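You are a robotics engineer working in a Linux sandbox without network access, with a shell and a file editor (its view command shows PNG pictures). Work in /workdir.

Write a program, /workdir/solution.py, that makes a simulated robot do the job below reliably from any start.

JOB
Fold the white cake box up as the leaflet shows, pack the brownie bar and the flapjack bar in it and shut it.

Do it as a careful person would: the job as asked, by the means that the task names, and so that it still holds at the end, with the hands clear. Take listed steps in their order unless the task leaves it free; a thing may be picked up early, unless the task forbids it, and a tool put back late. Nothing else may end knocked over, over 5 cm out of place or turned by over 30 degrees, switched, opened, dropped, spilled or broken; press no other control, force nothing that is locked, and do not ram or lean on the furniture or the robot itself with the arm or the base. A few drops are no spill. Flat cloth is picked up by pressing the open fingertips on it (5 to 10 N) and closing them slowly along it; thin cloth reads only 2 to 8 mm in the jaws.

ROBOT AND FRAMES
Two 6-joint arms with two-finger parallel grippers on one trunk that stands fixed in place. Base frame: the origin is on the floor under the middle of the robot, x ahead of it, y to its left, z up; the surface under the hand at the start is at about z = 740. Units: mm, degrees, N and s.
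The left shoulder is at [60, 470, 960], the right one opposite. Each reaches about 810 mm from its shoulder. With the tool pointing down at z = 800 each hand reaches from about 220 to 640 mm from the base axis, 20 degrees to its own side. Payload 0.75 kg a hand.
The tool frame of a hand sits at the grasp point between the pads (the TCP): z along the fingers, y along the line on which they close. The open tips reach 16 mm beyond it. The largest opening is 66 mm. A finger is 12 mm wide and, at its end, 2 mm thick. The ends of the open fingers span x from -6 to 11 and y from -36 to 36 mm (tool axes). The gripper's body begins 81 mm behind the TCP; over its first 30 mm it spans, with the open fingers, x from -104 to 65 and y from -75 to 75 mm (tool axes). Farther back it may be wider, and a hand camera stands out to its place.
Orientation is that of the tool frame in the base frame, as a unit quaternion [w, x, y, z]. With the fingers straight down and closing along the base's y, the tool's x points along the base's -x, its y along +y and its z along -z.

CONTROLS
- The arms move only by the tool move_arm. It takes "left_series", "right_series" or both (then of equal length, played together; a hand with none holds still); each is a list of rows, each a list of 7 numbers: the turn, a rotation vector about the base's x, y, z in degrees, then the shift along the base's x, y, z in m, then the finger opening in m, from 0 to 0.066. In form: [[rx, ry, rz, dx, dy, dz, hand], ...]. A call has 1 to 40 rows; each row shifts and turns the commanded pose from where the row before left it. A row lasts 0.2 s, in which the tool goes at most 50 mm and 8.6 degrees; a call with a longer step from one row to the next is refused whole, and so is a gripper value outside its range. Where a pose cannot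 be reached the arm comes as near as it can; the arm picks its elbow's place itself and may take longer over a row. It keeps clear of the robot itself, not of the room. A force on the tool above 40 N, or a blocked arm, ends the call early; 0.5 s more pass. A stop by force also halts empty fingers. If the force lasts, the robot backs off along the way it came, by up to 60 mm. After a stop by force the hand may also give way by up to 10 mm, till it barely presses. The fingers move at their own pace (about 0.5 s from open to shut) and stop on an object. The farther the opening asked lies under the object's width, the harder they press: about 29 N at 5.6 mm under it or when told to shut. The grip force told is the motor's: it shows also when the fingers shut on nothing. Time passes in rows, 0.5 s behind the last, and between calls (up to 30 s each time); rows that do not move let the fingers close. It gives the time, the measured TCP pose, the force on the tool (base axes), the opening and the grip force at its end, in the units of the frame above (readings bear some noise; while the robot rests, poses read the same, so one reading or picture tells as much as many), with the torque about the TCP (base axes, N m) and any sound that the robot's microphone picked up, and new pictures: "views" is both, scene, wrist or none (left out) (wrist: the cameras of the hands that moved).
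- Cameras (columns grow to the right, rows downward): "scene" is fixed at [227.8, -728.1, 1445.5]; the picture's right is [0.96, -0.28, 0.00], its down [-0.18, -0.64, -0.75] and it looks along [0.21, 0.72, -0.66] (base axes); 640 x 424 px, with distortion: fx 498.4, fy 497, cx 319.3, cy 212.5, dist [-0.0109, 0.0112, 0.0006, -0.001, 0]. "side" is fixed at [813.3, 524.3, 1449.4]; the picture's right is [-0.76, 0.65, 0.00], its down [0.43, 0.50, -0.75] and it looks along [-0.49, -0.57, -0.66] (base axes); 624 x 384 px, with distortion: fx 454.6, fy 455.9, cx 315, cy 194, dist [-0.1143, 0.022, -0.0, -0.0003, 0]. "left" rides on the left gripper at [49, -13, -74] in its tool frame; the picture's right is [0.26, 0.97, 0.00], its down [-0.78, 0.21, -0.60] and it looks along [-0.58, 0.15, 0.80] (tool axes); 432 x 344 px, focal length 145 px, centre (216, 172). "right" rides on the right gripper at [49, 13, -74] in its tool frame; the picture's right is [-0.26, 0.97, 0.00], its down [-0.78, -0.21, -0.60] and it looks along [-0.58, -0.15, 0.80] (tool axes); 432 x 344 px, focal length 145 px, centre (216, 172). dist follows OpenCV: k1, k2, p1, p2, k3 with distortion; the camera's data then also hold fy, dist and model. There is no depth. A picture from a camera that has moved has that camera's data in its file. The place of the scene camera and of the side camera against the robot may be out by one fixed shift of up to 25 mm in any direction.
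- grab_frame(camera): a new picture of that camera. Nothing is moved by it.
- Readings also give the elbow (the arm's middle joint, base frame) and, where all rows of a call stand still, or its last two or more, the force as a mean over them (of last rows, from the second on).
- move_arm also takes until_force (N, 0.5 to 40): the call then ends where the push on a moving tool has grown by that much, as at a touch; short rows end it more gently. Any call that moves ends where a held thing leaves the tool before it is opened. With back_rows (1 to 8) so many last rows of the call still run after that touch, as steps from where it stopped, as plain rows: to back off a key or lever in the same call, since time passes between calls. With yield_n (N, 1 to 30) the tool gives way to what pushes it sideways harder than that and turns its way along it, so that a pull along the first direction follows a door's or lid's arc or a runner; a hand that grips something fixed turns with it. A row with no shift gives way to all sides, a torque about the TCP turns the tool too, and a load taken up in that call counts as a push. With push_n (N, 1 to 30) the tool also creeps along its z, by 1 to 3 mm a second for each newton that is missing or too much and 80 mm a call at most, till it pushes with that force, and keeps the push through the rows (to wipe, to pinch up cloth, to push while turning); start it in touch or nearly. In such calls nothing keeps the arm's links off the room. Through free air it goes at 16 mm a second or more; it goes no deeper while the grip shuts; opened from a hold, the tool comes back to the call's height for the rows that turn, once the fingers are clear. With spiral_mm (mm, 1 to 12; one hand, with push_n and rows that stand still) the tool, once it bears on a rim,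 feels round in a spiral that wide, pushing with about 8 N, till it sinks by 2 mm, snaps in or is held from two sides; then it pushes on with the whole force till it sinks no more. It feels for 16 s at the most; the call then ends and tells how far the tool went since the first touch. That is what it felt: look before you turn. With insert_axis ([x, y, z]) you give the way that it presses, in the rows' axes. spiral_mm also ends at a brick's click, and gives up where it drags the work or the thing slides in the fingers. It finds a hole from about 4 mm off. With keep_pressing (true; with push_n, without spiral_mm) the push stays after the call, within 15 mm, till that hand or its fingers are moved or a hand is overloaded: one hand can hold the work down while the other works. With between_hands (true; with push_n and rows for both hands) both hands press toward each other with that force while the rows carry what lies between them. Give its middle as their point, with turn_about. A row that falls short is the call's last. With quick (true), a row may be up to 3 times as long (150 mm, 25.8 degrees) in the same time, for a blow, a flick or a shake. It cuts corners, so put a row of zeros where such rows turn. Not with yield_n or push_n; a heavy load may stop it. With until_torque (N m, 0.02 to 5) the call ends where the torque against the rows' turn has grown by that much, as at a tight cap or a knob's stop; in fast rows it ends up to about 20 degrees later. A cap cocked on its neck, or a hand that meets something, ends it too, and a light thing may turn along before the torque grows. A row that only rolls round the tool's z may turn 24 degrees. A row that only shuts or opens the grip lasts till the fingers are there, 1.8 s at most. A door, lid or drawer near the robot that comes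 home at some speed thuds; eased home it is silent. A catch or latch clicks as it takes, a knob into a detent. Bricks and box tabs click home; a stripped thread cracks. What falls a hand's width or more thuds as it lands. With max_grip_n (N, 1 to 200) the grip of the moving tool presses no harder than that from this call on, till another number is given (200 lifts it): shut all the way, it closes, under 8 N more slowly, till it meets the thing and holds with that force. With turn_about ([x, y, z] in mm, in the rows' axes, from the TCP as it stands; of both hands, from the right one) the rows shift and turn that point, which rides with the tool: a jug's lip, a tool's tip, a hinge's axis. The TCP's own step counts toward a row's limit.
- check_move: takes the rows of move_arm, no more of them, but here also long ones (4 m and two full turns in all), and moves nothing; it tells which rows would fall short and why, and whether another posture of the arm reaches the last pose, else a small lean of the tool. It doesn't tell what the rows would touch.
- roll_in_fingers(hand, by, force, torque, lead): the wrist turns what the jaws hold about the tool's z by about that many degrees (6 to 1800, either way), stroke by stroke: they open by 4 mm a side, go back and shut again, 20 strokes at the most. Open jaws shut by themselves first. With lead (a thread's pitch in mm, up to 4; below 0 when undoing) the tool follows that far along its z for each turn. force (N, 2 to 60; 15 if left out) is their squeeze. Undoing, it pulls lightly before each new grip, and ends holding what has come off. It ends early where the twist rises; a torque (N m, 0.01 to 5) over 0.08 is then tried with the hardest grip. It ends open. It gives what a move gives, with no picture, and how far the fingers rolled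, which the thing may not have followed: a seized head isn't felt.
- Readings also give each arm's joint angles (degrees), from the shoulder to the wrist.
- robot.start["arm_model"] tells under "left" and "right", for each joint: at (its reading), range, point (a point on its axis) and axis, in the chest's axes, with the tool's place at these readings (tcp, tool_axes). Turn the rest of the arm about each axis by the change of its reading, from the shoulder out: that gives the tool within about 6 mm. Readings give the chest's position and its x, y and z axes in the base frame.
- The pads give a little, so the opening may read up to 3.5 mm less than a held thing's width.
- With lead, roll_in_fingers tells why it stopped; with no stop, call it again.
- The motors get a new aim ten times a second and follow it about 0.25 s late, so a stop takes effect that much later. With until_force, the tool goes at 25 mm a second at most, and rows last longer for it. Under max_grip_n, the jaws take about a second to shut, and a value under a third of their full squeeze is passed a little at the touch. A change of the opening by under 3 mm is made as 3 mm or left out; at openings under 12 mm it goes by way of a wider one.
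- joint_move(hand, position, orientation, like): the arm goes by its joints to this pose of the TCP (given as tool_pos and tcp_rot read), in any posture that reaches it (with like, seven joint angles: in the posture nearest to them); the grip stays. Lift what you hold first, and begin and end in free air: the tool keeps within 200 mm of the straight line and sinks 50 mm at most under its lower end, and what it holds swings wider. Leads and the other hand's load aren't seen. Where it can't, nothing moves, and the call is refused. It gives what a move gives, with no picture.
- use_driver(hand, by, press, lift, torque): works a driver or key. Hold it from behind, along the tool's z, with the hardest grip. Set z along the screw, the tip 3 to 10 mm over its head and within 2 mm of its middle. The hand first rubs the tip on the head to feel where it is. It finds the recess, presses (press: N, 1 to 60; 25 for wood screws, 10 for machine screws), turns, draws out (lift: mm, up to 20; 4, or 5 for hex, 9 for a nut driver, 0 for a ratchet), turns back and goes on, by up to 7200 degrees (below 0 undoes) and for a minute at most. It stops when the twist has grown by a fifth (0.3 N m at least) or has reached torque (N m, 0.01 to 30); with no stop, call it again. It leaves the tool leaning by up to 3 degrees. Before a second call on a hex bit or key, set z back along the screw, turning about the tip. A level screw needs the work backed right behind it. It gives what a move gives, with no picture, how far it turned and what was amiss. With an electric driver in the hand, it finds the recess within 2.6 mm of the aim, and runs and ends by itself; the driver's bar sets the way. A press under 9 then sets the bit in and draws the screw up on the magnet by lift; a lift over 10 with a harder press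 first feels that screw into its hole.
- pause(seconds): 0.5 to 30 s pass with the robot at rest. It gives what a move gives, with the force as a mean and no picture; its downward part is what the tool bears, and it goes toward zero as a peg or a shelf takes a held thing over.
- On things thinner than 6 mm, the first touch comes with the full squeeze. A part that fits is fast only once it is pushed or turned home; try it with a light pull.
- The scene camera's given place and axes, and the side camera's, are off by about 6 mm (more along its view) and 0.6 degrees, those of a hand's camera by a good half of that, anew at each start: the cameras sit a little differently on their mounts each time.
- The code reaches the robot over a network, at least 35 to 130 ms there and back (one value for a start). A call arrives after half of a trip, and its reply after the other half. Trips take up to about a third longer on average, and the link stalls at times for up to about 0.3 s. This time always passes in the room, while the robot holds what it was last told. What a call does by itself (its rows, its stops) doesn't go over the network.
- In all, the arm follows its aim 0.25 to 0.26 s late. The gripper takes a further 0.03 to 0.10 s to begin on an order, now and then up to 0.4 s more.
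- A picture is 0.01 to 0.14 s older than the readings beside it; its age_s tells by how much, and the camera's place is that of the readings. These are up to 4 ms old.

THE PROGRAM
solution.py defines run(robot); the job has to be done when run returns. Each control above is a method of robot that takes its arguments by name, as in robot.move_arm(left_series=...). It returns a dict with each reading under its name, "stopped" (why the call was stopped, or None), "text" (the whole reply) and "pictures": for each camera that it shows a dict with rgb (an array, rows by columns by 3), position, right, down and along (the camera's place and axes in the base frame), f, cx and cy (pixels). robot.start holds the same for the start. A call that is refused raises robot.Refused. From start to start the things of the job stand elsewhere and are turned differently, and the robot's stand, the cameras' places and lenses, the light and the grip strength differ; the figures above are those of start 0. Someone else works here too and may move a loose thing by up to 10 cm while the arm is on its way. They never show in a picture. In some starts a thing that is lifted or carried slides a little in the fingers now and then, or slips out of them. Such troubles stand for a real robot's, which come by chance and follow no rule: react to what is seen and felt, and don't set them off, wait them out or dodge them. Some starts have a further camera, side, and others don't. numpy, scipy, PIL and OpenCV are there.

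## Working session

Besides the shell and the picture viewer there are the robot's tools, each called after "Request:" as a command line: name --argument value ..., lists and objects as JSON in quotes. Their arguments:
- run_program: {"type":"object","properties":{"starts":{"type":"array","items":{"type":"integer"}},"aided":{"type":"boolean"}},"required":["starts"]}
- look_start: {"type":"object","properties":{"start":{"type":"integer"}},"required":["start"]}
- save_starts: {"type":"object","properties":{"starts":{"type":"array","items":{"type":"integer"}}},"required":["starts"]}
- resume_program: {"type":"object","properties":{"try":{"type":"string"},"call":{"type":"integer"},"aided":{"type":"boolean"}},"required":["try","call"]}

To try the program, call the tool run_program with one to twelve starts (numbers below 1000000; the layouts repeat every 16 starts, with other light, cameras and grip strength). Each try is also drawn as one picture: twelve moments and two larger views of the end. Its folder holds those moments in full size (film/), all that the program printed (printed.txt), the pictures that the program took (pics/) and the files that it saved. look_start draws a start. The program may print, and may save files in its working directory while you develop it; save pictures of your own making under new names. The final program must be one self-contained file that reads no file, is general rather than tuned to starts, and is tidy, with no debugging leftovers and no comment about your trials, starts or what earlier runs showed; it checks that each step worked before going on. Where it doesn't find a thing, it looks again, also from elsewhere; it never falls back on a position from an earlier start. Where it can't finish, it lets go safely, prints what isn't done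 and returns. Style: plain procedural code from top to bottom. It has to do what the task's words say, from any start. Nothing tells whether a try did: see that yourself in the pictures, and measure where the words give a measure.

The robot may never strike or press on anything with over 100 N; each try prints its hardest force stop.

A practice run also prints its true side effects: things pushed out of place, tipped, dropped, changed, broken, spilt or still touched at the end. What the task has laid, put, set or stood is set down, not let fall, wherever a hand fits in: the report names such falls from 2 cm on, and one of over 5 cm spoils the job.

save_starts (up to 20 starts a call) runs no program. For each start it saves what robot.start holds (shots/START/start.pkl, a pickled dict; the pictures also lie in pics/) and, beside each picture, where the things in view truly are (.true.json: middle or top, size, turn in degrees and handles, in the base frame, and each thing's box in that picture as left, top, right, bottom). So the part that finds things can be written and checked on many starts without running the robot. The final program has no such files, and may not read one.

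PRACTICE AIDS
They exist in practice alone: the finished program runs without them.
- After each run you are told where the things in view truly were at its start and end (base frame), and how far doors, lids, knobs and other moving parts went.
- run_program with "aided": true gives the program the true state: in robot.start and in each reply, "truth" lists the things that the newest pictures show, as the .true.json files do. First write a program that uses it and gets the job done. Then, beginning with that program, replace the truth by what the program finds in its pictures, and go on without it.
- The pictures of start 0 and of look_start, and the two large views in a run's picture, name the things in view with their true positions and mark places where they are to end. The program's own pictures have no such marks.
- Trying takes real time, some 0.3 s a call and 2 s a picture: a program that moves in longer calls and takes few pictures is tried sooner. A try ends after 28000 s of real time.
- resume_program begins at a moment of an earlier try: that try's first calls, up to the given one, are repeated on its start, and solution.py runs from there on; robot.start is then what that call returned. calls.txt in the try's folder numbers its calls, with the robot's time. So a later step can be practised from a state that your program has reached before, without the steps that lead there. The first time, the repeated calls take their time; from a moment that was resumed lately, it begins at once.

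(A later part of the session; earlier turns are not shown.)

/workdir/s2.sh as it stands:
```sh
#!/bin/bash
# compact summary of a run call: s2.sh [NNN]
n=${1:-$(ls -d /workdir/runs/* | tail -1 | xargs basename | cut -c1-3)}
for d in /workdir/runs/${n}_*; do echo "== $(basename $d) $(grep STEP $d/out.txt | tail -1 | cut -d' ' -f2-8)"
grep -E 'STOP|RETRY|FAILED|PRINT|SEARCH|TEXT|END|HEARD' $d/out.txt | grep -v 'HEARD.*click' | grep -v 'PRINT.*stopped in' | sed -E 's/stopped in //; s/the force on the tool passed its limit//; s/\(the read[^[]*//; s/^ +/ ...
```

```bash
cd /workdir; ./s2.sh 118 | head -120
```

```text
== 118_start127 29 shut ok call 683 t=1286 cpu=2
STOP 40 bring_blank:988>clear_bars:951>carry_bar:900>set_down:864 row 5 (left hand): the held thing left the tool; the commanded pose is now the measu
SEARCH [453.9 -87.    2.4] -> [453.9 -91.    2.4]
RETRY bring_blank 1
RETRY bring_blank 2
STOP 160 lift_flap:1068 row 1 (right hand):  at 42 N [-4. -1. -0.] [ 4.  3. -1.]
SEARCH [394.3 -99.3  -0.2] -> [398.3 -99.3  -0.2]
RETRY lift_flap RS 1
STOP 190 lift_flap:1064 row 4 (right hand):  at 40 N [-3.  1. -1.] [0. 0. 1.]
SEARCH [400.5 -97.9  -0.2] -> [ 400.5 -101.9   -0.2]
RETRY lift_flap LS 1
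RETRY lift_flap LS 2
RETRY lift_flap LW 1
END RS=89 LS=90 RFE=90 LFE=90 RBE=90 LBE=95 FW=90 WT=90 IW=89 BW=88 LID=92 RW=93 LW=100 LF=88 [-0. 19. 12.] [ -3. -42.  12.]
== 118_start128 29 shut ok call 636 t=1165 cpu=2
RETRY bring_blank 1
RETRY lift_flap LS 1
RETRY lift_flap RW 1
STOP 403 lift_flap:1068 row 1 (right hand):  at 47 N [-1. -0. -1.] [2. 6. 6.]
SEARCH [395.3 105.7  -1.9] -> [395.3 101.7  -1.9]
RETRY lift_flap LF 1
STOP 423 lift_flap:1068 row 2 (right hand):  at 42 N [ 2. -0.  1.] [ 0.  1. -0.]
SEARCH [395.4 105.8  -1.7] -> [395.4 101.8  -1.7]
RETRY lift_flap LF 2
END RS=90 LS=91 RFE=90 LFE=90 RBE=90 LBE=91 FW=90 WT=90 IW=89 BW=41 LID=92 RW=95 LW=101 LF=87 [ 1. 16. 12.] [  6. -46.  12.]
== 118_start129 29 shut ok call 574 t=1123 cpu=2
RETRY bring_blank 1
END RS=89 LS=91 RFE=90 LFE=90 RBE=90 LBE=90 FW=90 WT=90 IW=89 BW=41 LID=93 RW=92 LW=97 LF=87 [ 1. 19. 12.] [  3. -41.  12.]
== 118_start130 29 shut ok call 581 t=1105 cpu=2
RETRY bring_blank 1
END RS=90 LS=91 RFE=90 LFE=90 RBE=90 LBE=90 FW=90 WT=92 IW=87 BW=88 LID=91 RW=94 LW=101 LF=88 [-1. 21. 12.] [ -0. -40.  12.]
== 118_start131 29 shut ok call 587 t=1120 cpu=2
RETRY bring_blank 1
STOP 381 lift_flap:1068 row 2 (right hand):  at 43 N [-2.  2. -1.] [ 5.  6. -1.]
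SEARCH [394.7 101.   -1. ] -> [394.7  97.   -1. ]
RETRY lift_flap LF 1
END RS=90 LS=91 RFE=90 LFE=90 RBE=90 LBE=90 FW=90 WT=89 IW=92 BW=41 LID=93 RW=95 LW=101 LF=85 [-2. 18. 12.] [  3. -43.  12.]
== 118_start132 22 raise_back FAILED call 932 t=1562 cpu=17
RETRY bring_blank 1
RETRY raise_back 1
RETRY raise_back 2
RETRY raise_back 3
RETRY raise_back 4
RETRY raise_back 5
RETRY raise_back 6
RETRY raise_back 7
RETRY raise_back 8
RETRY raise_back 9
RETRY raise_back 10
RETRY raise_back 11
STEP 22 raise_back FAILED call 932 t=1562 cpu=17 peak 36 l raise_back:1356>hold:1023>bear:270 | LF=19
END RS=89 LS=89 RFE=90 LFE=90 RBE=81 LBE=91 FW=90 WT=84 IW=96 BW=1 LID=0 RW=17 LW=20 LF=19 [ 72. 230.   9.] [183. 208.   9.]
== 118_start133 29 shut ok call 582 t=1108 cpu=2
RETRY fold_ear 1 1 1
END RS=90 LS=90 RFE=90 LFE=90 RBE=92 LBE=90 FW=90 WT=88 IW=91 BW=41 LID=94 RW=93 LW=99 LF=86 [-0. 18. 12.] [ -0. -43.  12.]
== 118_start134 29 shut ok call 790 t=1459 cpu=2
RETRY bring_blank 1
STOP 126 bring_blank:998>slide:981 row 5 (right hand):  at 40 N [-15.  14.   4.] [ 5.  3. -0.]
SEARCH [ 404.  -134.6  -31.4] -> [ 400.  -130.6  -29. ]
RETRY bring_blank 2
STOP 150 bring_blank:998>slide:981 row 9 (right hand):  at 40 N [-11.  10.   5.] [11.  6.  0.]
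SEARCH [ 403.5 -129.7  -29.8] -> [ 403.5 -101.7  -19. ]
RETRY bring_blank 3
STOP 174 bring_blank:998>slide:981 row 12 (right hand):  at 40 N [-9.  6.  3.] [12.  1. -0.]
SEARCH [ 404.9 -100.5  -19.2] -> [400.9 -72.5  -6. ]
RETRY bring_blank 4
STOP 258 lift_flap:1064 row 3 (right hand):  at 40 N [ 2. -0. -0.] [3. 2. 1.]
SEARCH [395.6 -71.2  -2. ] -> [395.6 -71.2  -2. ]
RETRY lift_flap LS 1
TEXT 343 ["right hand out of reach, approached as far as the arm can: row 4 (row 4: the arm would meet the robot's body; short by 7.0 mm and 0.0 degre
PRINT Cut short: a row was out of reach
SEARCH [377.7 -62.   -4.2] -> [373.7 -50.   -3. ]
RETRY fold_ear -1 -1 1
TEXT 361 ["right hand out of reach, approached as far as the arm can: row 19 (row 19: the arm would meet the robot's body; short by 21.0 mm and 0.0 de
PRINT Cut short: a row was out of reach
SEARCH [371.6 -50.5  -3.3] -> [371.6 -42.5  -3.3]
RETRY fold_ear -1 -1 2
END RS=90 LS=90 RFE=90 LFE=90 RBE=86 LBE=90 FW=90 WT=89 IW=90 BW=38 LID=92 RW=96 LW=99 LF=87 [ 2. 24. 12.] [  1. -39.  12.]
```

```bash
cd /workdir; cat src/4fold.py
```

```text
# ---------------------------------------------------------------- flaps

# For each flap: the point of its crease at which it is lifted, and its length from there.
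FLAPS = {("side", -1): ((-81.5, -55), 53.5), ("side", 1): ((81.5, -55), 53.5), "inner": ((0, 146.3), 52.5),
         ("wing", -1): ((-77.1, -245), 45.3), ("wing", 1): ((77.1, -245), 45.3), "flap": ((0, -303), 44.9)}


def hold(hand, along, lean=0.65):
    """Keep the card down with the shut fingertips, at this place on its middle line."""
    if state[hand]["push"].any() and np.linalg.norm(tip_of(hand) - to_base(state["box"], (0, along, 0))) < 20:
        return
    z, y = ((0.1, -lean, -1), -ALONG_X) if hand == "left" else ((0, lean, -1), ALONG_X)
    let_go(hand)
    travel(hand, at((0, along, 16), z, y))
    locate_box()
    move(**{hand: at((0, along, 16), z, y)})
    settle(hand, within=2, tries=1)
    move(**{hand: at((0, along, 2), z, y)}, step=4, free=False)
    to_spare = 33 - bear(hand, 12 * DOWN)
    bear(hand, min(20, 12 + to_spare) * DOWN)


def lift_flap(name):
    """Pin the card beside a crease with one fingertip, take the flat flap's edge on the other pad, and tip the hand.

    The hand lands with its weight on the outer tip, which slides along the table to the edge as the tilt is eased."""
    (hinge, length), outward, shift = FLAPS[name], PANELS[name][1], np.zeros(3)
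    hand, pin, angle = ("left", 4.5, 33.5) if name == "inner" else ("right", min(12.0, 61 - length), 36.5)
    y, wide = ALONG_Y if outward[1] else -ALONG_X, length + pin + 5
    tilt = state["tilts"].get(name, 2.35 + 0.1 * pin + 0.15 * outward[0])
    # The joints' friction adds to the press at a near flap and takes from it at a far one.
    light, firm = 18 + 4 * outward[0], 25 + 5 * outward[0]

    def fingers(tipped, height, opening, press=0.0, width=None):
        z = DOWN + np.tan(np.radians(tipped)) * outward
        p, R, _ = at([*hinge, height] - pin * outward, z, y, width or opening, -np.sign(outward @ y))
        return p + shift, R, opening, press * DOWN

    def pinch(tipped, press):
        return fingers(tipped, 2, length - 8, press, length + pin * np.cos(np.radians(tipped)))

    def inner_tip():
        return from_base(state["box"], tip_of(hand)) @ outward - state[hand]["width"] / 2

    if hand == "right":
        rest("left")
    travel(hand, fingers(-tilt, 25, wide), 70)
    locate_box()
    move(**{hand: fingers(-tilt, 14, wide)})
    for _ in range(4):
        settle(hand)
        move(**{hand: [fingers(-tilt, 2, wide), fingers(-tilt, 2, wide, light)]}, step=4, free=False)
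        off = (miss_of(hand) + shift) * [1, 1, 0]
        if abs(off @ place_of(state["box"])[1] @ outward) < 2:
            break
        shift -= 0.8 * off
        move(**{hand: [fingers(-tilt, 3, wide), fingers(-tilt, 14, wide)]}, step=4, free=False)
    else:
        return False
    landed = inner_tip()
    move(**{hand: [pinch(a - tilt, light) for a in (0, 0, *np.linspace(0, 1.6, 14))]}, free=False, max_grip_n=6)
    skidded = inner_tip() - landed > pin / 2 + 2
    tipping = [pinch(a, light) for a in (-1, 0, 1, 2.5)] + [pinch(a, firm) for a in np.linspace(4, angle, 10)]
    squeeze = move(**{hand: tipping}, free=False, max_grip_n=9)[hand + "_grip_force"]
    move(**{hand: [fingers(angle, 3, wide - 4, 4), fingers(angle, 10, wide)]}, step=8, free=False, max_grip_n=200)
    move(**{hand: fingers(angle / 2, 70, 66)}, step=15)
    state["folds"][name] = 17 if squeeze > 3 else 5
    if squeeze > 3 or locate_box(name) > 10:
        return True
    state["tilts"][name] = np.clip(tilt + (-0.5 if skidded else 0.4), 1.5, 5.0)
    return False


def pad_by(hinge, outward, y, opening=66, tilt=5.0):
    """Waypoints for the pad of an open hand beside a flap: by distance outward from its hinge, height and push."""
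    def pad(distance, height, push=(0, 0)):
        z = DOWN - np.tan(np.radians(tilt)) * outward
        pose = at([*hinge, height] + distance * outward, z, y, opening, np.sign(outward @ y))
        return *pose, place_of(state["box"])[1] @ (push[0] * outward - push[1] * DOWN)

    return pad


def fold_over(pad, length, angle, push):
    """Catch the lifted edge of a flap on the right pad, lead it over to an angle and let the crease set there."""
    def over(a, force):
        c, s = np.cos(np.radians(a)), np.sin(np.radians(a))
        return pad((length - 9) * c + 1.5 * s, 1.5 + (length - 9) * s - 1.5 * c, (-force * s, force * c))

    travel("right", pad(length + 8, 14), 75)
    move(right=[pad(length + 8, 1), pad(length - 2, 1)], step=8, free=False)
    arc = [over(a, max(0, a - 70) / 18) for a in (10, 25, 45, 70, 90, 105, 125, 140) if a < angle - 8]
    move(right=arc + [over(angle - 8, push)], step=5, free=False)
    dwell(2)
    move(right=over(angle, push), step=2, free=False)
    dwell()
    move(right=[over(angle - 20, 0), over(angle - 55, 0), pad(35, length + 15)], step=10)


def fold_flap(name):
    """Bend a side or a lid wing so far that it springs back to square.

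    The lid's flap is bent less: its spring against the front wall is what keeps the lid shut."""
    (hinge, length), outward = FLAPS[name], PANELS[name][1]
    enough = 55 if name == "flap" else 80
    if locate_box(name) < enough:
        if state["folds"][name] < 12 and state["attempt"] and not lift_flap(name):
            return False
        if name == "flap":
            hold("left", -185, 0.55)
            fold_over(pad_by(hinge, outward, ALONG_Y, 25, 35), length, 115, 3)
        elif name[0] == "wing":
            hold("left", -185, 0.55)
            fold_over(pad_by((hinge[0], -268), outward, ALONG_X), length, 155, 7)
        else:
            hold("left", 35)
            fold_over(pad_by(hinge, outward, ALONG_X), length, 158, 7)
            state["folds"].update({("ear", name[1], end): -32 for end in (-1, 1)})
        locate_box(name)
    return state["folds"][name] >= enough


# ---------------------------------------------------------------- ears

def fold_ear(side, end):
    """Sweep an ear round with the inner finger, well past square, while the outer finger backs the side wall.

    A back ear is bent a little farther: if it stood out, the back wall would wedge under it."""
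    def fingers(inner, outer, along, height, lean=0.8):
        z = (-0.012 * max(0, inner - 105) * (side < 0), -lean * end, -1)
        return at((side * (inner + outer) / 2, end * (83.2 + along), height), z, -end * ALONG_X, outer - inner)

    def sweep(a, outer=0, lean=0.8):
        across, along = 45 * np.sin(np.radians(a)), 45 * np.cos(np.radians(a))
        inner = 82.7 - across + 1.5 * np.sign(along)
        return fingers(inner, max(inner, outer), along + 7, 13 + across * (0.12 if a <= 90 else 0.08), lean)

    hand, name = "left" if end > 0 else "right", ("ear", side, end)
    hold(*(("right", -25) if end > 0 else ("left", 100)))
    travel(hand, fingers(130, 130, 95, 45), 90)
    locate_box()
    move(**{hand: [fingers(130, 130, 72, 15), fingers(130, 130, 46, 13)]}, step=10)
    to_square = [sweep(-10), sweep(10), sweep(30, 70), sweep(50, 90), sweep(70, 94), sweep(88, 93, 0.55)]
    beyond = [sweep(105, 88, 0.3)] + [sweep(a, 85, 0.3) for a in (120, 135, 149 if end > 0 else 157)]
    move(**{hand: to_square}, step=8, free=False)
    brush(hand, beyond, step=6)
    dwell()
    move(**{hand: [fingers(inner, 85, -30, 15, 0.3) for inner in (47, 38, 29, 20, 17, 17)]}, free=False)
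    reply = move(**{hand: [fingers(22, 88, -33, 25, 0.3), fingers(24, 90, -30, 75, 0.3)]}, step=15, views="wrist")
    state["folds"][name] = read_ear(views_in(reply)[0], name)
    return state["folds"][name] >= 65


# ---------------------------------------------------------------- the front wall

def jaws(lower, upper, push=(0, 0)):
    """Waypoint of the left hand with its two fingertips at these (Y, Z) in the middle of the box."""
    across = np.subtract(lower, upper)
    pose = at((0, *np.add(lower, upper) / 2), (0, across[1], -across[0]), (0, *across), np.linalg.norm(across))
    return *pose, place_of(state["box"])[1] @ [0, *push]


def raise_front():
    """Get a finger under the inner wall's lifted edge and lead the front wall up against the ears."""
    if locate_box("front") < 20:
        hold("right", -25)
        if state["attempt"] and not lift_flap("inner"):
            return False
        pad = pad_by((0, 86.7), ALONG_Y, ALONG_Y, 52, 45)
        travel("left", pad(125, 35), 70)
        move(left=pad(122, 6), step=10, free=False)
        move(left=[pad(103, 4), pad(99, 14)], step=6, free=False)
        arc = ((93, 25), (90, 40), (88, 55), (88, 70), (88, 85), (88, 95))
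        move(left=[pad(r * np.cos(np.radians(a)), r * np.sin(np.radians(a))) for r, a in arc], step=10, free=False)
        dwell(3)
        move(left=[pad(40, 85), pad(90, 90), pad(125, 90)], step=15)
        locate_box("front")
    return state["folds"]["front"] >= 20


def roll_front():
    """Stand the front wall up with one finger, roll its top and the inner wall over the ears with the other, and lock it."""
    def rising(angle, opening):
        angle, tilt = np.radians([angle, 48])
        upper = np.array([86.7 + 94 * np.cos(angle), 1.5 + 94 * np.sin(angle)])
        return jaws(upper + opening * np.array([np.cos(tilt), -np.sin(tilt)]), upper)

    if state["attempt"]:
        locate_box("front", "top", "inner")
    hold("right", -25)
    if state["attempt"] and state["folds"]["top"] + state["folds"]["inner"] > 58:
        # The wall leans out with its top already hooked over, so the lower finger keeps low and close to it.
        travel("left", jaws((160, 32), (133, 90)), 80)
        path = [(108, 32, 83, 90), (87, 40, 64, 92), (86, 40, 54, 72), (87, 36, 46, 56), (89, 28, 45, 36)]
    else:
        travel("left", jaws((205.1, 69.9), (205, 70)), 70)
        move(left=jaws((185.1, 54.9), (185, 55)), step=15)
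        move(left=[rising(35, 0.1), rising(55, 15), rising(70, 35), rising(85, 55)], step=10, free=False)
        path = [(110, 55, 68, 95), (98, 46, 52, 85), (95, 38, 42, 70), (94, 32, 39, 53), (94, 26, 44, 34)]
    for tips in path:
        brush("left", [jaws(tips[:2], tips[2:])], step=6, degrees=4)
    squeezing = [(*at((0, y, height), DOWN, ALONG_Y), 5 * DOWN) for y, height in ((71, 19), (75, 15), (79, 14), (82, 14))]
    brush("left", squeezing, step=6, degrees=5, max_grip_n=4)
    state["folds"].update(front=90, top=90, inner=90)
    bear("right", 6 * DOWN)
    seat_tabs()
    rest(*HANDS)
    return locate_box("front", "top", "inner") > 78 and (state["clicks"] >= 2 or state["attempt"] >= 2)


def seat_tabs():
    """Pinch the inner wall against the front wall and draw it down till its tabs click into the floor.

    If they are too tight for that, the right hand presses on the wall's top meanwhile.  At last that top is levelled."""
    def astride(y, height, tilt=0, opening=0, x=0):
        return at((x, y, height), (0, np.tan(np.radians(tilt)), -1), ALONG_Y, opening)

    def stroke(x):
        move(left=[(*astride(83, 12, x=x), 20 * DOWN), (*astride(83, 5, x=x), 24 * DOWN)], step=2, free=False)
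        bear("left", np.zeros(3))

    def helping(x, y, height, press=0.0):
        z = (0.8, 0.35, -1)
        return *at((x, y, height), z, np.cross(ALONG_Y, z)), press * DOWN

    def rim(height, press=0.0):
        return *at((0, 82, height), DOWN, ALONG_X), press * DOWN

    for _ in range(6):
        grip("left", 0)
        move(left=astride(82, 15, -2), degrees=2, free=False)
        if state["left"]["width"] < 11:
            break
        grip("left", 45)
        move(left=astride(81, 14, 10, 45), free=False)
    if not 5 < state["left"]["width"] < 11:
        raise Failed("the inner wall doesn't lie against the front wall")
    grip("left", 0, 12)
    stroke(0)
    if state["clicks"] < 2:
        grip("left", 16)
        move(left=astride(83, 25, 0, 16, 40), step=8, free=False)
        grip("left", 0, 12)
        let_go("right")
        travel("right", helping(-120, -10, 110))
        move(right=helping(-62, 80, 70), step=15)
        settle("right", within=1.5)
        move(right=[helping(-62, 80, 57), helping(-62, 80, 55, 22)], step=4, free=False)
        stroke(40)
        move(right=[helping(-62, 80, 57), helping(-64, 80, 72)], step=4, free=False)
        move(right=helping(-120, -10, 110), step=15)
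    grip("left", 45)
    move(left=raised(state["left"]["goal"], 80), step=15)
    if state["clicks"] >= 2:
        move(left=[rim(80), rim(66)], step=15)
        move(left=[rim(57), rim(55, 20)], step=4, free=False)
        move(left=[rim(57), rim(68)], step=4, free=False)


# ---------------------------------------------------------------- sliding the half-folded box

def on_front(height, opening=0.0, tipped=0.0):
    """Waypoint of the left fingers astride the front wall, with the box tipped over its front edge."""
    R = turn([-np.radians(tipped), 0, 0])
    return at([0, 88.2, 0] + R @ [0, -4.8, height], R @ DOWN, ALONG_Y, opening)


def take_front(height, force):
    """Grip the rolled front wall with the left hand."""
    travel("left", on_front(75, 40), 90)
    locate_box()
    move(left=on_front(75, 40))
    settle("left", within=2)
    move(left=on_front(height, 40), step=10)
    if not 5 < grip("left", 0, force) < 13:
        raise Failed("the front wall isn't between the fingers")


def shift_box(place):
    """Take the box by its rolled front wall and slide it to a place."""
    take_front(30, 15)
    state["box"] = place.copy()
    move(left=on_front(30), step=10, degrees=3)
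    settle("left", within=2)
    grip("left", 40)
    move(left=on_front(90, 40), step=15)


def draw_box(place):
    """Slide the box to a place with a hand that holds it down."""
    hand, along = ("right", -25) if "front" in state["folds"] else ("left", 100)
    hold(hand, along)
    shift, (p, R) = np.array([*(place - state["box"])[:2], 0]), state[hand]["goal"]
    shift, force = shift + 6 * unit(shift), 8 * unit(shift) + 20 * DOWN     # the card trails the command
    move(**{hand: [(p, R, None, force), (p + shift, R, None, force), (p + shift, R, None, 20 * DOWN)]}, step=10, free=False)
    state["box"] = state["box"] + [*(tip_of(hand) - p - R @ TIP)[:2], 0]


def place_box(slack):
    """Bring the box to the place for the present part of the work, unless it lies there or its lid is already over."""
    place, degrees = state[state["part"]], 4 + slack / 2 if state["part"] == "lid" else 90
    if not lies_at(place, 14 + slack, degrees):
        rest(*HANDS)
        if state["part"] != "lid":
            draw_box(place)
        elif "back" not in state["folds"] or locate_box("back", "lid") < 60:
            shift_box(place)
        rest(*HANDS)
        locate_box()
    return lies_at(place, 14 + slack, degrees)


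def move_on(part):
    """Go over to the next part of the work, with the bars out of its way."""
    clear_bars()
    state["part"] = part
    return place_box(2 * state["attempt"])


# ---------------------------------------------------------------- the back wall and the lid

FROM_BEHIND = (0, 1, -1)    # the right fingers' direction when they work on the lid's outside


def on_panel(name, point, **folds):
    """Where a point of the flat blank lies in the box frame with some creases at other angles."""
    origin, axes = folded(BASE, {**state["folds"], **folds})[name]
    return origin + axes @ point - [0, 0, TABLE]


def raise_back():
    """Lead the back wall up to square by the lid's flap, then lay the lid out again for its wings to be folded."""
    def fingers(back, lid, opening, finger):
        point = on_panel("flap", (0, -325, 1.5 + 2.5 * finger), back=back, lid=lid)
        return at(np.maximum(point, [0, -400, 1 + 0.7 * opening * (finger > 0)]), FROM_BEHIND, ALONG_Y, opening, finger)

    def below(y, height):
        return at((0, y, height), FROM_BEHIND, ALONG_Y, 40, -1)

    if state["attempt"] and locate_box("flap") < 10 and not lift_flap("flap"):
        return False
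    hold("left", 0)
    travel("right", below(-360, 25), 75)
    move(right=[below(-358, 5), below(-336, 3)], step=8, free=False)
    for back in (4, 10, 20, 30, 40, 50, 60, 70, 80, 90):
        move(right=fingers(back, min(20 + state["attempt"], 0.7 * back), 40, -1), step=12, free=False)
    risen = locate_box("back", "lid") > 70
    way_down = [fingers(70, 12, 40, -1), fingers(55, 8, 40, -1)] + [fingers(a, 0, 40, 1) for a in (45, 35, 25, 15)]
    move(right=way_down, step=25, free=False)
    move(right=[fingers(8, 0, 16, 1), fingers(0, 0, 16, 1)], step=10, free=False)
    state["folds"].update(back=1, lid=0)
    dwell()
    hold("left", -185, 0.55)
    move(right=[below(-330, 2), below(-365, 4), below(-375, 50)], step=15, free=False)
    return risen


def behind_lid(back, lid, along=70.0):
    """Waypoint of the shut right fingertips on the outside of the lid."""
    return at(on_panel("lid", (0, -139.7 - along, -2), back=back, lid=lid), FROM_BEHIND, -ALONG_X)


def stand_lid():
    """Tip the box forward to get a finger under its lid, and set the back wall's crease so that the lid stays up."""
    rest(*HANDS)
    if locate_box("back", "lid") < 28:
        travel("right", at((0, -345, 15), FROM_BEHIND, -ALONG_X), 100)
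        settle("right", within=2)
        take_front(25, 20)
        move(left=[on_front(25, 0, a) for a in (5, 10, 15, 20)], degrees=3, free=False)
        move(right=at((0, -275, 8), FROM_BEHIND, -ALONG_X), step=12, free=False)
        move(left=[on_front(25, 0, a) for a in (15, 10, 5, 0)], degrees=3, free=False)
        for arc in ((15, 25, 35, 45), (55, 65, 75, 85, 92)):
            move(right=[behind_lid(a, min(20, 0.5 * a), 135) for a in arc], step=15, free=False)
        dwell()
        move(right=[behind_lid(a, 8, 135) for a in (75, 60, 45, 30, 20)], step=20, free=False)
        grip("left", 40)
        move(left=on_front(90, 40), right=drawn_back("right"), step=15)
        rest(*HANDS)
        locate_box("back", "lid")
    return state["folds"]["back"] >= 28


def lies_in_box(pose):
    return np.abs(from_base(state["box"], to_base(pose, BAR_OUTLINE))[:, :2]).max() < 88


def pack(name, along):
    """Lay a bar across the box's floor at this place."""
    views = views_in(rest(*HANDS, views="both"))
    locate_box()
    pose = find_bar(name, views)
    if not lies_in_box(pose):
        spot = np.array([*to_base(state["box"], (0, along, 0))[:2], state["box"][2] + 90])
        carry_bar(name, pose, [spot], CARD, 72)
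    score, pose = search_bar(overlook(state["box"]), name, state["box"], CARD)
    return score > 0.4 and lies_in_box(pose)


def lead_lid():
    """With the left fingers on the rim, push the back wall up and the lid over till its flap nears the front wall."""
    def rim(y, height, press=0.0):
        return *at((0, y, height), (0.1, -1, -1), -ALONG_X), press * DOWN

    travel("left", rim(84, 70), 110)
    locate_box()
    move(left=rim(84, 70))
    settle("left", within=2)
    move(left=[rim(84, 58), rim(84, 56, 12)], step=4, free=False)
    travel("right", behind_lid(20, 0, 120), 120)
    move(right=behind_lid(20, 0))
    settle("right", within=2)
    move(right=[behind_lid(a, min(20, 0.3 * a)) for a in (35, 45, 55, 65, 75, 85, 91)], step=20, free=False)
    for arc in ((30, 36), (42, 48), (55, 62)):
        move(right=[behind_lid(91, a) for a in arc], step=8, free=False)
    move(left=[rim(84, 58), rim(90, 62), rim(150, 90), rim(150, 150)], step=12, free=False)


def tuck_flap():
    """With the right fingers behind the box, pinch the flap in over the lid's corner and press the lid home."""
    def corner(lid, flap, gap=0.0):
        return jaws(on_panel("flap", (0, -334, -gap), back=89, lid=lid, flap=flap)[1:],
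                    on_panel("lid", (0, -278, -gap), back=89, lid=lid)[1:])

    def behind(y, height):
        return at((0, y, height), FROM_BEHIND, -ALONG_X)

    p, R, opening, _ = corner(69, 70, 8)
    move(left=swing("left", (p - 25 * R[:, 2], R, opening)), right=behind_lid(91, 65), step=20)
    settle("left", within=1.5)
    move(left=corner(69, 70), step=5, free=False)
    move(right=[behind_lid(91, 55), behind(-104, 72), behind(-102, 36), behind(-91, 36)], step=10, free=False)
    for lid, flap in ((69, 82), (69, 93), (69, 104), (69, 116), (73, 116), (77, 116)):
        move(left=corner(lid, flap), step=3, degrees=3, free=False)
    down = [jaws((82, 62), (46, 84)), jaws((83, 61), (48, 72)), jaws((82.5, 59), (50, 59))]
    move(left=down, step=3, degrees=3, free=False)
    move(left=jaws((82.5, 55), (50, 55), (0, -12)), step=3, free=False)
    dwell()
    move(left=[jaws((82.5, 58), (50, 58)), jaws((82.5, 100), (50, 100))], right=[behind(-105, 40), behind(-130, 80)],
         step=8, free=False)


def is_shut():
    rest(*HANDS)
    return locate_box("back", "lid") + state["folds"]["lid"] > 172


def shut():
    if not is_shut():
        lead_lid()
        tuck_flap()
        state["folds"].update(back=88, lid=92, flap=87)
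        dwell(5)
        return is_shut()
    return True
```

```bash
cd /workdir; sed -n '1064p;1068p' solution.py; grep -n -A400 'STEP 15 ' runs/118_start132/out.txt | cut -c1-170 | head -120
```

```text
    move(**{hand: [pinch(a - tilt, light) for a in (0, 0, *np.linspace(0, 1.6, 14))]}, free=False, max_grip_n=6)
    move(**{hand: [fingers(angle, 3, wide - 4, 4), fingers(angle, 10, wide)]}, step=8, free=False, max_grip_n=200)
85:STEP 15 lift_flap IW ok call 298 t=597 cpu=0 peak 28 l lift_flap:1067 | IW=15
86-  #301 located [387.9  -8.6   1.1] dbox [ 4.1 -2.4 -0.1] bare 0.000 FW -1/-0 | 
87-  #310 located [387.4  -8.6   1.2] dbox [ 4.6 -2.4 -0.2] bare 0.005 FW 49/45 | FW=45 IW=18
88-STEP 16 raise_front ok call 311 t=616 cpu=0 peak 25 r raise_front:1177 | 
89-  #322 grip seat_tabs:1233 8.00 29.90
90-  #324 grip seat_tabs:1241 8.50 12.80
91-  #329 grip seat_tabs:1246 9.40 10.40
92-  HEARD 338 click, click roll_front:1209>seat_tabs:1252>stroke:1222
93-  #350 located [397.1  -5.5   2.1] dbox [ 4.9 -2.5 -0.1] bare 0.000 FW 83/90 WT 87/85 IW 90/94 | LFE=90 RBE=80 LBE=91 FW=90 WT=85 IW=94
94-STEP 17 roll_front ok call 351 t=689 cpu=1 peak 35 l roll_front:1209>seat_tabs:1252>stroke:1222 | 
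95-  #352 bar brownie 0.49 [452. 333. 106.] true [457.0, 329.0, 749.0] 110.00 0
96-  #353 bar brownie 0.64 [452. 333. 108.] true [457.0, 329.0, 749.0] 110.00 0
97-  #353 bar flapjack 0.57 [564. 315.  90.] true [569.0, 311.0, 749.0] 91.00 0
98-  plan ('left', array([452., 333., 108.]), array([430., 315.,  90.]), (0, 0))
99-  plan ('left', array([564., 315.,  90.]), array([340., 360.,  90.]), (0, 0))
100-  #359 located [396.9  -8.6   2.2] dbox [ 5.1  0.6 -0.2] bare 0.004 | LS=89
101-  #366 grip take_front:1278 8.80 13.50
102-  #374 located [389.7 100.    0.6] dbox [ 5.3 -3.  -0.6] bare 0.004 | 
103-STEP 18 move_on LID ok call 375 t=721 cpu=1 peak 21 l move_on:1320>place_box:1310>shift_box:1284>take_front:1275 | 
104-  #380 located [390.4  99.8   0.5] dbox [ 4.6 -2.8 -0.5] bare 0.003 | 
105-  LIFT RW True [7 w4 g6][2 w1 g5] 
106-STEP 19 lift_flap RW ok call 391 t=746 cpu=0 peak 26 r lift_flap:1055 | RW=17
107-  #396 located [393.3 101.6   0.8] dbox [ 4.7 -2.6  0.2] bare 0.000 | 
108-  LIFT LW True [-2 w10 g4][-9 w6 g7] 
109-STEP 20 lift_flap LW ok call 403 t=765 cpu=0 peak 33 r lift_flap:1055 | LW=20
110-  #408 located [393.6  99.4  -0. ] dbox [ 4.4 -2.4  0. ] bare 0.006 | 
111-  LIFT LF True [6 w4 g7][1 w2 g7] 
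112-STEP 21 lift_flap LF ok call 415 t=784 cpu=0 peak 27 r lift_flap:1055 | LF=17
113-  #419 located [393.  101.5   0. ] dbox [ 5.  -3.5 -0. ] bare 0.012 | 
114-  #438 located [394.3 100.7  -0. ] dbox [ 4.7 -2.7  0. ] bare 0.003 BW 4/3 LID 15/15 | BW=3 LID=15
115-  #447 located [393.4 100.6   0.2] dbox [ 5.6 -2.6 -0.2] bare 0.000 | BW=0 LID=1
116-  RETRY raise_back 1
117-  #455 located [391.8  99.    0.9] dbox [ 5.2 -2.   0.1] tilt 1 bare 0.000 LF 13/17 | 
118-  #461 located [391.8 105.7   1.1] dbox [ 5.2 -8.7 -0.1] bare 0.061 | LID=4
119-  #480 located [394.5  89.    0.3] dbox [ 4.5  6.  -0.3] bare 0.000 BW 9/2 LID 9/15 | LID=15
120-  #489 located [394.4  96.3   0.8] dbox [ 5.6 -2.3 -0.8] bare 0.000 | LID=0
121-  RETRY raise_back 2
122-  #498 located [393.9  96.5   0.8] dbox [ 5.1 -1.5 -0.8] tilt 1 bare 0.000 LF 13/16 | 
123-  #504 located [393.9 103.9   1. ] dbox [ 5.1 -8.9 -1. ] bare 0.029 | LID=4
124-  #524 located [395.3  94.9   0.3] dbox [ 4.7 -0.9 -0.3] bare 0.007 BW 2/1 LID 13/13 | LID=13
125-  #533 located [393.8  97.2   0.7] dbox [ 5.2 -3.2 -0.7] bare 0.000 | LID=1
126-  RETRY raise_back 3
127-  #542 located [394.2  94.9   1.2] dbox [ 4.8 -1.9 -0.2] tilt 1 bare 0.000 LF 13/17 | 
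128-  #548 located [393.9 102.9   1.4] dbox [ 5.1 -9.9 -0.4] bare 0.042 | LID=4
129-  #568 located [395.6  88.3   0.5] dbox [ 4.4  2.7 -0.5] bare 0.000 BW 6/1 LID 11/14 | LID=14
130-  #577 located [395.2  94.2   0.9] dbox [ 4.8 -3.2 -0.9] bare 0.000 | WT=84 LID=1
131-  RETRY raise_back 4
132-  #586 located [395.   91.5   1.2] dbox [ 5.  -1.5 -0.2] tilt 1 bare 0.000 LF 13/17 | 
133-  #592 located [394.7  98.5   1.5] dbox [ 5.3 -8.5 -0.5] bare 0.041 | LID=4
134-  #612 located [397.2  81.4   0.6] dbox [4.8 5.6 0.4] bare 0.000 BW 10/1 LID 8/15 | IW=96 LID=15
135-  #621 located [396.7  89.8   1.1] dbox [ 5.3 -1.8 -0.1] bare 0.000 | LID=0
136-  RETRY raise_back 5
137-  #630 located [396.8  88.4   1.4] dbox [ 5.2 -2.4 -0.4] tilt 1 bare 0.000 LF 13/16 | 
138-  #636 located [396.6  96.1   1.7] dbox [ 5.4 -9.1 -0.7] bare 0.029 | LID=4
139-  #655 located [397.7  84.    0.7] dbox [4.3 2.  0.3] bare 0.000 BW 6/1 LID 12/15 | LID=15
140-  #664 located [396.7  89.5   1.1] dbox [ 5.3 -2.5 -0.1] bare 0.000 | LID=0
141-  RETRY raise_back 6
142-  #672 located [394.5  92.8   1.3] dbox [ 4.5 -1.8 -0.3] tilt 1 bare 0.000 LF 14/17 | 
143-  #678 located [394.2 103.9   1.5] dbox [  5.8 -10.9  -0.5] bare 0.033 | LID=4
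144-  #698 located [395.6  93.7   0.6] dbox [ 4.4 -0.7  0.4] bare 0.003 BW 2/1 LID 13/13 | LID=13
145-  #707 located [394.6  96.8   1. ] dbox [ 5.4 -3.8 -0. ] bare 0.000 | LID=1
146-  RETRY raise_back 7
147-  #715 located [394.8  94.1   1.2] dbox [ 5.2 -2.1 -0.2] tilt 1 bare 0.000 LF 13/18 | 
148-  #721 located [394.4 100.6   1.6] dbox [ 5.6 -8.6 -0.6] bare 0.026 | LID=4
149-  #741 located [394.4  94.4   1.1] dbox [ 4.6 -1.4 -0.1] bare 0.003 BW 2/1 LID 16/16 | LID=16
150-  #750 located [393.1  96.7   1.4] dbox [ 4.9 -2.7 -0.4] bare 0.000 | LID=1
151-  RETRY raise_back 8
152-  #759 located [392.   98.3   1.6] dbox [ 5.  -2.3 -0.6] tilt 1 bare 0.000 LF 13/17 | 
153-  #765 located [391.2 109.4   1.8] dbox [  5.8 -10.4  -0.8] bare 0.036 | LID=4
154-  #785 located [392.6  94.7   1. ] dbox [ 4.4  2.3 -0. ] bare 0.000 BW 6/1 LID 12/16 | LID=16
155-  #794 located [390.8 100.6   1.6] dbox [ 5.2 -2.6 -0.6] bare 0.000 | LID=0
156-  RETRY raise_back 9
157-  #802 located [391.2 100.3   1.6] dbox [ 4.8 -2.3 -0.6] tilt 1 bare 0.000 LF 14/17 | 
158-  #808 located [390.7 107.9   2.1] dbox [ 5.3 -8.9 -1.1] bare 0.025 | LID=4
159-  #828 located [390.6 100.1   1.5] dbox [ 4.4 -1.1 -0.5] bare 0.007 BW 2/1 LID 16/16 | LID=16
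160-  #837 located [388.9 102.7   1.8] dbox [ 5.1 -2.7 -0.8] bare 0.000 | LID=1
161-  RETRY raise_back 10
162-  #846 located [389.6 100.3   2. ] dbox [ 4.4 -2.3 -0. ] tilt 1 bare 0.000 LF 13/17 | 
163-  #852 located [388.8 110.    2.2] dbox [  5.2 -10.   -0.2] bare 0.021 | LID=4
164-  #872 located [389.8  96.7   1.4] dbox [ 5.2  3.3 -0.4] bare 0.000 BW 6/1 LID 11/14 | LID=14
165-  #881 located [388.5 102.5   1.9] dbox [ 5.5 -2.5  0.1] bare 0.000 | LID=0
166-  RETRY raise_back 11
167-  #890 located [388.6 100.2   2.2] dbox [ 5.4 -2.2 -0.2] tilt 1 bare 0.000 LF 12/17 | 
168-  #896 located [388.3 106.    2.5] dbox [ 5.7 -8.  -0.5] bare 0.025 | LID=3
169-  #916 located [388.7  96.1   1.9] dbox [4.3 2.9 0.1] bare 0.000 BW 6/1 LID 11/14 | LID=14
170-  #925 located [387.2 102.    2.2] dbox [ 4.8 -2.  -0.2] bare 0.000 | LID=0
171-STEP 22 raise_back FAILED call 932 t=1562 cpu=17 peak 36 l raise_back:1356>hold:1023>bear:270 | LF=19
172-  #934 grip back_off:1488 0.00 23.60
173-END RS=89 LS=89 RFE=90 LFE=90 RBE=81 LBE=91 FW=90 WT=84 IW=96 BW=1 LID=0 RW=17 LW=20 LF=19 [ 72. 230.   9.] [183. 208.   9.]
```

```bash
cd /workdir; cat src/1core.py
```

```text
"""Fold the white cake box, pack the brownie bar and the flapjack bar in it, and shut it."""

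import itertools

import numpy as np
import cv2
from scipy.ndimage import map_coordinates
from scipy.spatial.transform import Rotation

# ---------------------------------------------------------------- geometry

HANDS = ("left", "right")
TABLE = 740.0
TIP = np.array([3.5, 0.0, 16.0])            # middle of the shut fingers' edge, tool frame
JOINTS = [0, 1, 3, 4, 5, 6]                 # the readings list a fixed joint too
STIFFNESS = np.array([200.0, 260, 230, 70, 150, 70])    # N m per radian at each joint
state = {}


class Failed(Exception):
    """A step could not be carried through."""


class Slipped(Failed):
    """A move ended because something left the fingers."""


def unit(v):
    v = np.asarray(v, float)
    return v / np.linalg.norm(v)


def turn(rotvec):
    return cv2.Rodrigues(np.asarray(rotvec, float))[0]


def rotvec(R):
    return Rotation.from_matrix(R).as_rotvec()


def frame(z, y):
    """Tool axes with the fingers along z, closing as nearly along y as can be."""
    z = unit(z)
    y = unit(y - z * np.dot(y, z))
    return np.column_stack([np.cross(y, z), y, z])


def read_pose(reply, hand):
    w, x, y, z = reply[hand + "_tcp_rot"]
    return np.array(reply[hand + "_tool_pos"], float), Rotation.from_quat([x, y, z, w]).as_matrix()


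# ---------------------------------------------------------------- arm model

def forward(arm, q):
    """TCP, tool axes, joint points and joint axes at the joint angles q."""
    R, t, points, axes = np.eye(3), np.zeros(3), np.empty((6, 3)), np.empty((6, 3))
    for i in range(6):
        points[i], axes[i] = R @ arm["point"][i] + t, R @ arm["axis"][i]
        R = R @ turn(arm["axis"][i] * (q[i] - arm["at"][i]))
        t = points[i] - R @ arm["point"][i]
    return R @ arm["tcp"] + t, R @ arm["axes"], points, axes


def inverse(arm, p, R, q):
    """Joint angles near q for a pose, and the distance that is left."""
    q, (low, high) = q.copy(), arm["range"].T
    for _ in range(40):
        p0, R0, points, axes = forward(arm, q)
        error = np.concatenate([p - p0, 200 * cv2.Rodrigues(R @ R0.T)[0].ravel()])
        if np.abs(error).max() < 0.01:
            break
        J = np.vstack([np.cross(axes, p0 - points).T, 200 * axes.T])
        while True:     # joints at the end of their range are left out, one by one
            step = np.linalg.solve(J.T @ J + np.eye(6), J.T @ error)
            blocked = np.abs(step) * np.where(step < 0, q <= low, q >= high)
            if blocked.max() < 1e-9:
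                break
            J[:, blocked.argmax()] = 0
        q = np.clip(q + step * min(1, 0.4 / (np.abs(step).max() + 1e-12)), low, high)
    return q, np.linalg.norm(error)


def gravity(arm, q):
    """Rough torque of the arm's own weight at each joint, N m."""
    p, R, points, axes = forward(arm, q)
    masses = ((1, 0.8, 0.3 * points[1] + 0.7 * points[2]), (2, 0.32, (points[2] + points[3]) / 2),
              (3, 0.41, 0.3 * points[3] + 0.7 * points[4]), (4, 0.12, (points[4] + points[5]) / 2),
              (5, 0.6, p + R @ [-20, 0, -105]))
    torque = np.zeros(6)
    for last, mass, at in masses:
        lever = at - points[:last + 1]
        torque[:last + 1] += 0.00981 * mass * (axes[:last + 1, 1] * lever[:, 0] - axes[:last + 1, 0] * lever[:, 1])
    return torque


def true_pose(arm, q, cal=None):
    """Where the TCP really is at the joint readings q.  cal: joint zeros, tilt and shift of the foot, camera mount."""
    cal = arm["cal"] if cal is None else cal
    p, R = forward(arm, q + np.radians(cal[:6]))[:2]
    tilt, foot = turn(np.radians(cal[6:9])), arm["point"][1]
    return foot + tilt @ (p - foot) + cal[9:12], tilt @ R


def joints_for(arm, p, R, q):
    """Joint readings at which the TCP really has this pose."""
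    cal = arm["cal"]
    tilt, foot, zero = turn(np.radians(cal[6:9])), arm["point"][1], np.radians(cal[:6])
    q, left = inverse(arm, foot + tilt.T @ (p - foot - cal[9:12]), tilt.T @ R, q + zero)
    return q - zero, left


def take_readings(reply):
    state["clicks"] += str(reply.get("heard")).count("click")
    for hand in HANDS:
        arm = state[hand]
        if hand + "_tool_pos" in reply:
            q = np.radians(np.array(reply[hand + "_joint angles"])[JOINTS])
            p, R = read_pose(reply, hand)
            for _ in range(2):
                p0, R0, points, axes = forward(arm, q)
                J = np.vstack([np.cross(axes, p0 - points).T, 80 * axes.T])
                q = q + np.linalg.solve(J.T @ J + 1500 * np.eye(6), J.T @ np.r_[p - p0, 80 * rotvec(R @ R0.T)])
            arm["q"], arm["width"] = q, reply[hand + "_width"]
    return reply


def set_up(robot):
    state.clear()
    state.update(robot=robot, part=None, folds={}, tilts={}, clicks=0, attempt=0, firmness=1.0)
    start = robot.start
    chest = np.array([0, 0, round(start["chest position"][2])])
    for hand in HANDS:
        model = start["arm_model"][hand]
        state[hand] = {
            "at": np.radians(np.array(model["at"])[JOINTS]),
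            "range": np.radians(np.array(model["range"])[JOINTS]),
            "point": np.array(model["point"])[JOINTS] + chest,
            "axis": np.array([unit(a) for a in np.array(model["axis"])[JOINTS]]),
            "tcp": np.array(model["tcp"]) + chest,
            "axes": Rotation.from_matrix(np.array(model["tool_axes"]).T).as_matrix(),
            "cal": np.zeros(18),
            "lead": np.zeros((2, 6)),
            "push": np.zeros(3),
            "astray": False,
            "opening": float(start[hand + "_width"])}
        state[hand]["range"][2, 0] = 0.35       # the elbow is never quite stretched
    take_readings(start)
    for hand in HANDS:
        arm = state[hand]
        arm["aim"] = arm["q"] + dead_band(arm, arm["q"]).mean(0)
        arm["goal"] = true_pose(arm, arm["q"])


# ---------------------------------------------------------------- motion

def dead_band(arm, q):
    """How far the command has to lead each joint to move it down (row 0) and up (row 1)."""
    torque = gravity(arm, q)
    sag = -torque * [0, 0.21, 0.12, 0.5, 0.1, 0]
    friction = np.array([0.18, 0.45 + 0.1 * abs(torque[1]), 0.55, 0.2, 0.27, 0.25])
    return np.radians([sag - friction, sag + friction]) + arm["lead"]


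def interpolate(hand, way, step, degrees):
    """Short steps from the hand's last goal through waypoints (position, axes, opening[, force of the fingertips])."""
    arm = state[hand]
    (p0, R0), w0, f0, poses = arm["goal"], arm["opening"], arm["push"], []
    for p, R, w, *force in way:
        p, R, w = p0 if p is None else np.asarray(p, float), R0 if R is None else R, w0 if w is None else w
        f = np.asarray(force[0], float) if force else np.zeros(3)
        rv = rotvec(R @ R0.T)
        a, b = p0 + R0 @ TIP, p + R @ TIP
        n = int(max(np.linalg.norm(b - a) / step, np.degrees(np.linalg.norm(rv)) / degrees, np.linalg.norm(f - f0) / 8)) + 1
        for t in np.arange(1, n + 1) / n:
            Rt = turn(rv * t) @ R0
            poses.append((a + t * (b - a) - Rt @ TIP, Rt, w, f0 + t * (f - f0)))
        p0, R0, w0, f0 = p, R, w, f
    return poses


def force_lead(arm, q, force):
    """How far the command has to lead each joint for the fingertips to push with this force."""
    p, R, points, axes = forward(arm, q)
    return np.cross(axes, p + R @ TIP - points) @ force * state["firmness"] / 1000 / STIFFNESS


def rows_for(hand, poses):
    """move_arm rows that lead the joints through the poses, with their friction fed forward."""
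    arm = state[hand]
    q, at, aim, rows = arm["q"], arm["q"].copy(), arm["aim"].copy(), []
    p0, R0 = forward(arm, aim)[:2]
    way, push = np.zeros(6), arm["push"]
    for p, R, w, force in poses:
        q, left = joints_for(arm, p, R, q)
        if left > 3 + 0.4 * max(0, (p + R @ TIP)[2] - TABLE - 20):
            raise Failed("the %s hand can't reach %s" % (hand, np.round(p)))
        band = dead_band(arm, q) + force_lead(arm, q, force)
        moved = np.abs(q - at) > np.radians([0.04, 0.05, 0.08, 0.15, 0.1, 0.2])
        urged = np.where(moved, q - at, force_lead(arm, q, force - push))
        driven = np.abs(urged) > 0.0006
        way = np.where(driven, np.sign(urged), way)
        at, push = np.where(moved, q, at), force
        aim = np.where(driven, q + np.where(way > 0, band[1], band[0]), np.clip(aim, at + band[0], at + band[1]))
        p1, R1 = forward(arm, aim)[:2]
        rv = np.degrees(rotvec(R1 @ R0.T))
        n = int(max(np.linalg.norm(p1 - p0) / 48, np.linalg.norm(rv) / 8.4)) + 1
        rows += [[*(rv / n).tolist(), *((p1 - p0) / n / 1000).tolist(), min(66.0, max(0.0, float(w))) / 1000]] * n
        p0, R0 = p1, R1
    return rows, {"aim": aim, "wanted": q, "way": way, "goal": poses[-1][:2], "opening": poses[-1][2],
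                  "push": poses[-1][3]}


def send(series, **options):
    """Play rows.  A stop leaves both arms' commands where the arms are; what follows it presses less firmly."""
    reply = take_readings(state["robot"].move_arm(**{hand + "_series": rows for hand, rows in series.items()}, **options))
    if reply["stopped"] or "out of reach" in reply["text"]:
        for arm in (state[hand] for hand in HANDS):
            arm.update(aim=arm["q"].copy(), goal=true_pose(arm, arm["q"]), push=np.zeros(3), astray=True,
                       lead=arm["lead"] - arm["lead"].mean(0))
        why = reply["stopped"] or "a row was out of reach"
        if "left the tool" in why:
            raise Slipped(why)
        state["firmness"] = max(0.5, state["firmness"] - 0.15)
        raise Failed(why)
    return reply


def move(left=None, right=None, step=25.0, degrees=6.0, free=True, views=None, **options):
    """Move the hands through their waypoints; in free air the friction estimate learns from the result."""
    series, plans = {}, {}
    for hand, way in (("left", left), ("right", right)):
        if way is not None:
            way = [way] if isinstance(way, tuple) else way
            series[hand], plans[hand] = rows_for(hand, interpolate(hand, way, step, degrees))
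    count = max(len(rows) for rows in series.values()) + 1
    for rows in series.values():
        rows += [[0.0] * 6 + [rows[-1][6]]] * (count - len(rows))
    for first in range(0, count, 40):
        if views and first + 40 >= count:
            options["views"] = views
        reply = send({hand: rows[first:first + 40] for hand, rows in series.items()}, **options)
    for hand, plan in plans.items():
        arm = state[hand]
        arm.update(plan)
        if free and arm["astray"]:
            arm["aim"], arm["astray"] = arm["aim"] + arm["q"] - plan["wanted"], False
        elif free:
            miss = np.clip(plan["wanted"] - arm["q"], -0.03, 0.03)
            arm["lead"] += miss * np.where(plan["way"] == [[-1], [1]], 0.8, 0.4) * (plan["way"] != 0)
    return reply


def brush(hand, way, **options):
    """Move along the card, and go on if the call ends because the jaws have nipped it in passing and lost it again."""
    try:
        move(**{hand: way}, free=False, **options)
    except Slipped:
        move(**{hand: way[-1]}, free=False, **options)


def bear(hand, force):
    """Let the fingertips, where they now touch, push with this force; returns the force read, friction included."""
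    arm = state[hand]
    lead = force_lead(arm, arm["q"], force)
    band = dead_band(arm, arm["q"])
    aim = arm["q"] + lead + band.mean(0) + np.clip(lead / 0.003, -1, 1) * (band[1] - band[0]) / 2
    (p0, R0), (p1, R1) = forward(arm, arm["aim"])[:2], forward(arm, aim)[:2]
    row = [*(np.degrees(rotvec(R1 @ R0.T)) / 4).tolist(), *((p1 - p0) / 4000).tolist(), float(arm["opening"]) / 1000]
    reply = send({hand: [row] * 4})
    arm["aim"], arm["goal"], arm["push"] = aim, true_pose(arm, arm["q"]), np.asarray(force, float)
    return np.linalg.norm(reply[hand + "_wrist_force"])


def grip(hand, opening, force=200):
    """Set the opening and the limit of the squeeze; returns the width reached."""
    state[hand]["opening"] = opening
    return send({hand: [[0.0] * 6 + [opening / 1000]] * 2}, max_grip_n=force)[hand + "_width"]


def dwell(seconds=7.0):
    """Wait; a crease that is kept bent meanwhile sets."""
    take_readings(state["robot"].pause(seconds=seconds))


def tip_of(hand):
    p, R = true_pose(state[hand], state[hand]["q"])
    return p + R @ TIP


def miss_of(hand):
    p, R = state[hand]["goal"]
    return tip_of(hand) - (p + R @ TIP)


def settle(*hands, within=1.2, tries=4):
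    """Repeat the last goal till the fingertips are on it."""
    for _ in range(tries):
        off = [hand for hand in hands if np.linalg.norm(miss_of(hand)) > within]
        if not off:
            break
        move(**{hand: (None, None, None) for hand in off})


def posture(hand, pose):
    """Joint angles for a pose with the wrist bent the usual way, or None if it is out of reach."""
    arm = state[hand]
    for roll in (0.0, 2.0, -2.0):
        q, left = joints_for(arm, *pose[:2], np.array([0.9, 0.4, 1.3, 0.0, 1.0, roll]))
        if left < 0.5 and q[4] > 0.15 and abs(q[3]) < 2.4 and abs(q[5]) < 2.95:
            return q
    return None


def swing(hand, pose, start=None):
    """Waypoints that take the arm to a pose by its joints."""
    arm = state[hand]
    q0 = joints_for(arm, *(start or arm["goal"])[:2], arm["q"])[0]
    q1 = posture(hand, pose)
    if q1 is None:
        raise Failed("the %s hand can't reach %s" % (hand, np.round(pose[0])))
    count = int(np.abs(q1 - q0).max() / 0.1) + 1
    return [(*true_pose(arm, q0 + (q1 - q0) * (i + 1) / count), pose[2]) for i in range(count)]


def raised(pose, height):
    """The pose with its fingertips at least this high over the table."""
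    p, R = pose[:2]
    return p + [0, 0, max(0.0, TABLE + height - (p + R @ TIP)[2])], R, pose[2] if len(pose) > 2 else None


def travel(hand, pose, height=110.0, **options):
    """Go up to a safe height, across, and down to the pose."""
    up = raised(state[hand]["goal"], height)
    return move(**{hand: [up] + swing(hand, raised(pose, height), up) + [pose]}, step=35, degrees=8, **options)
```

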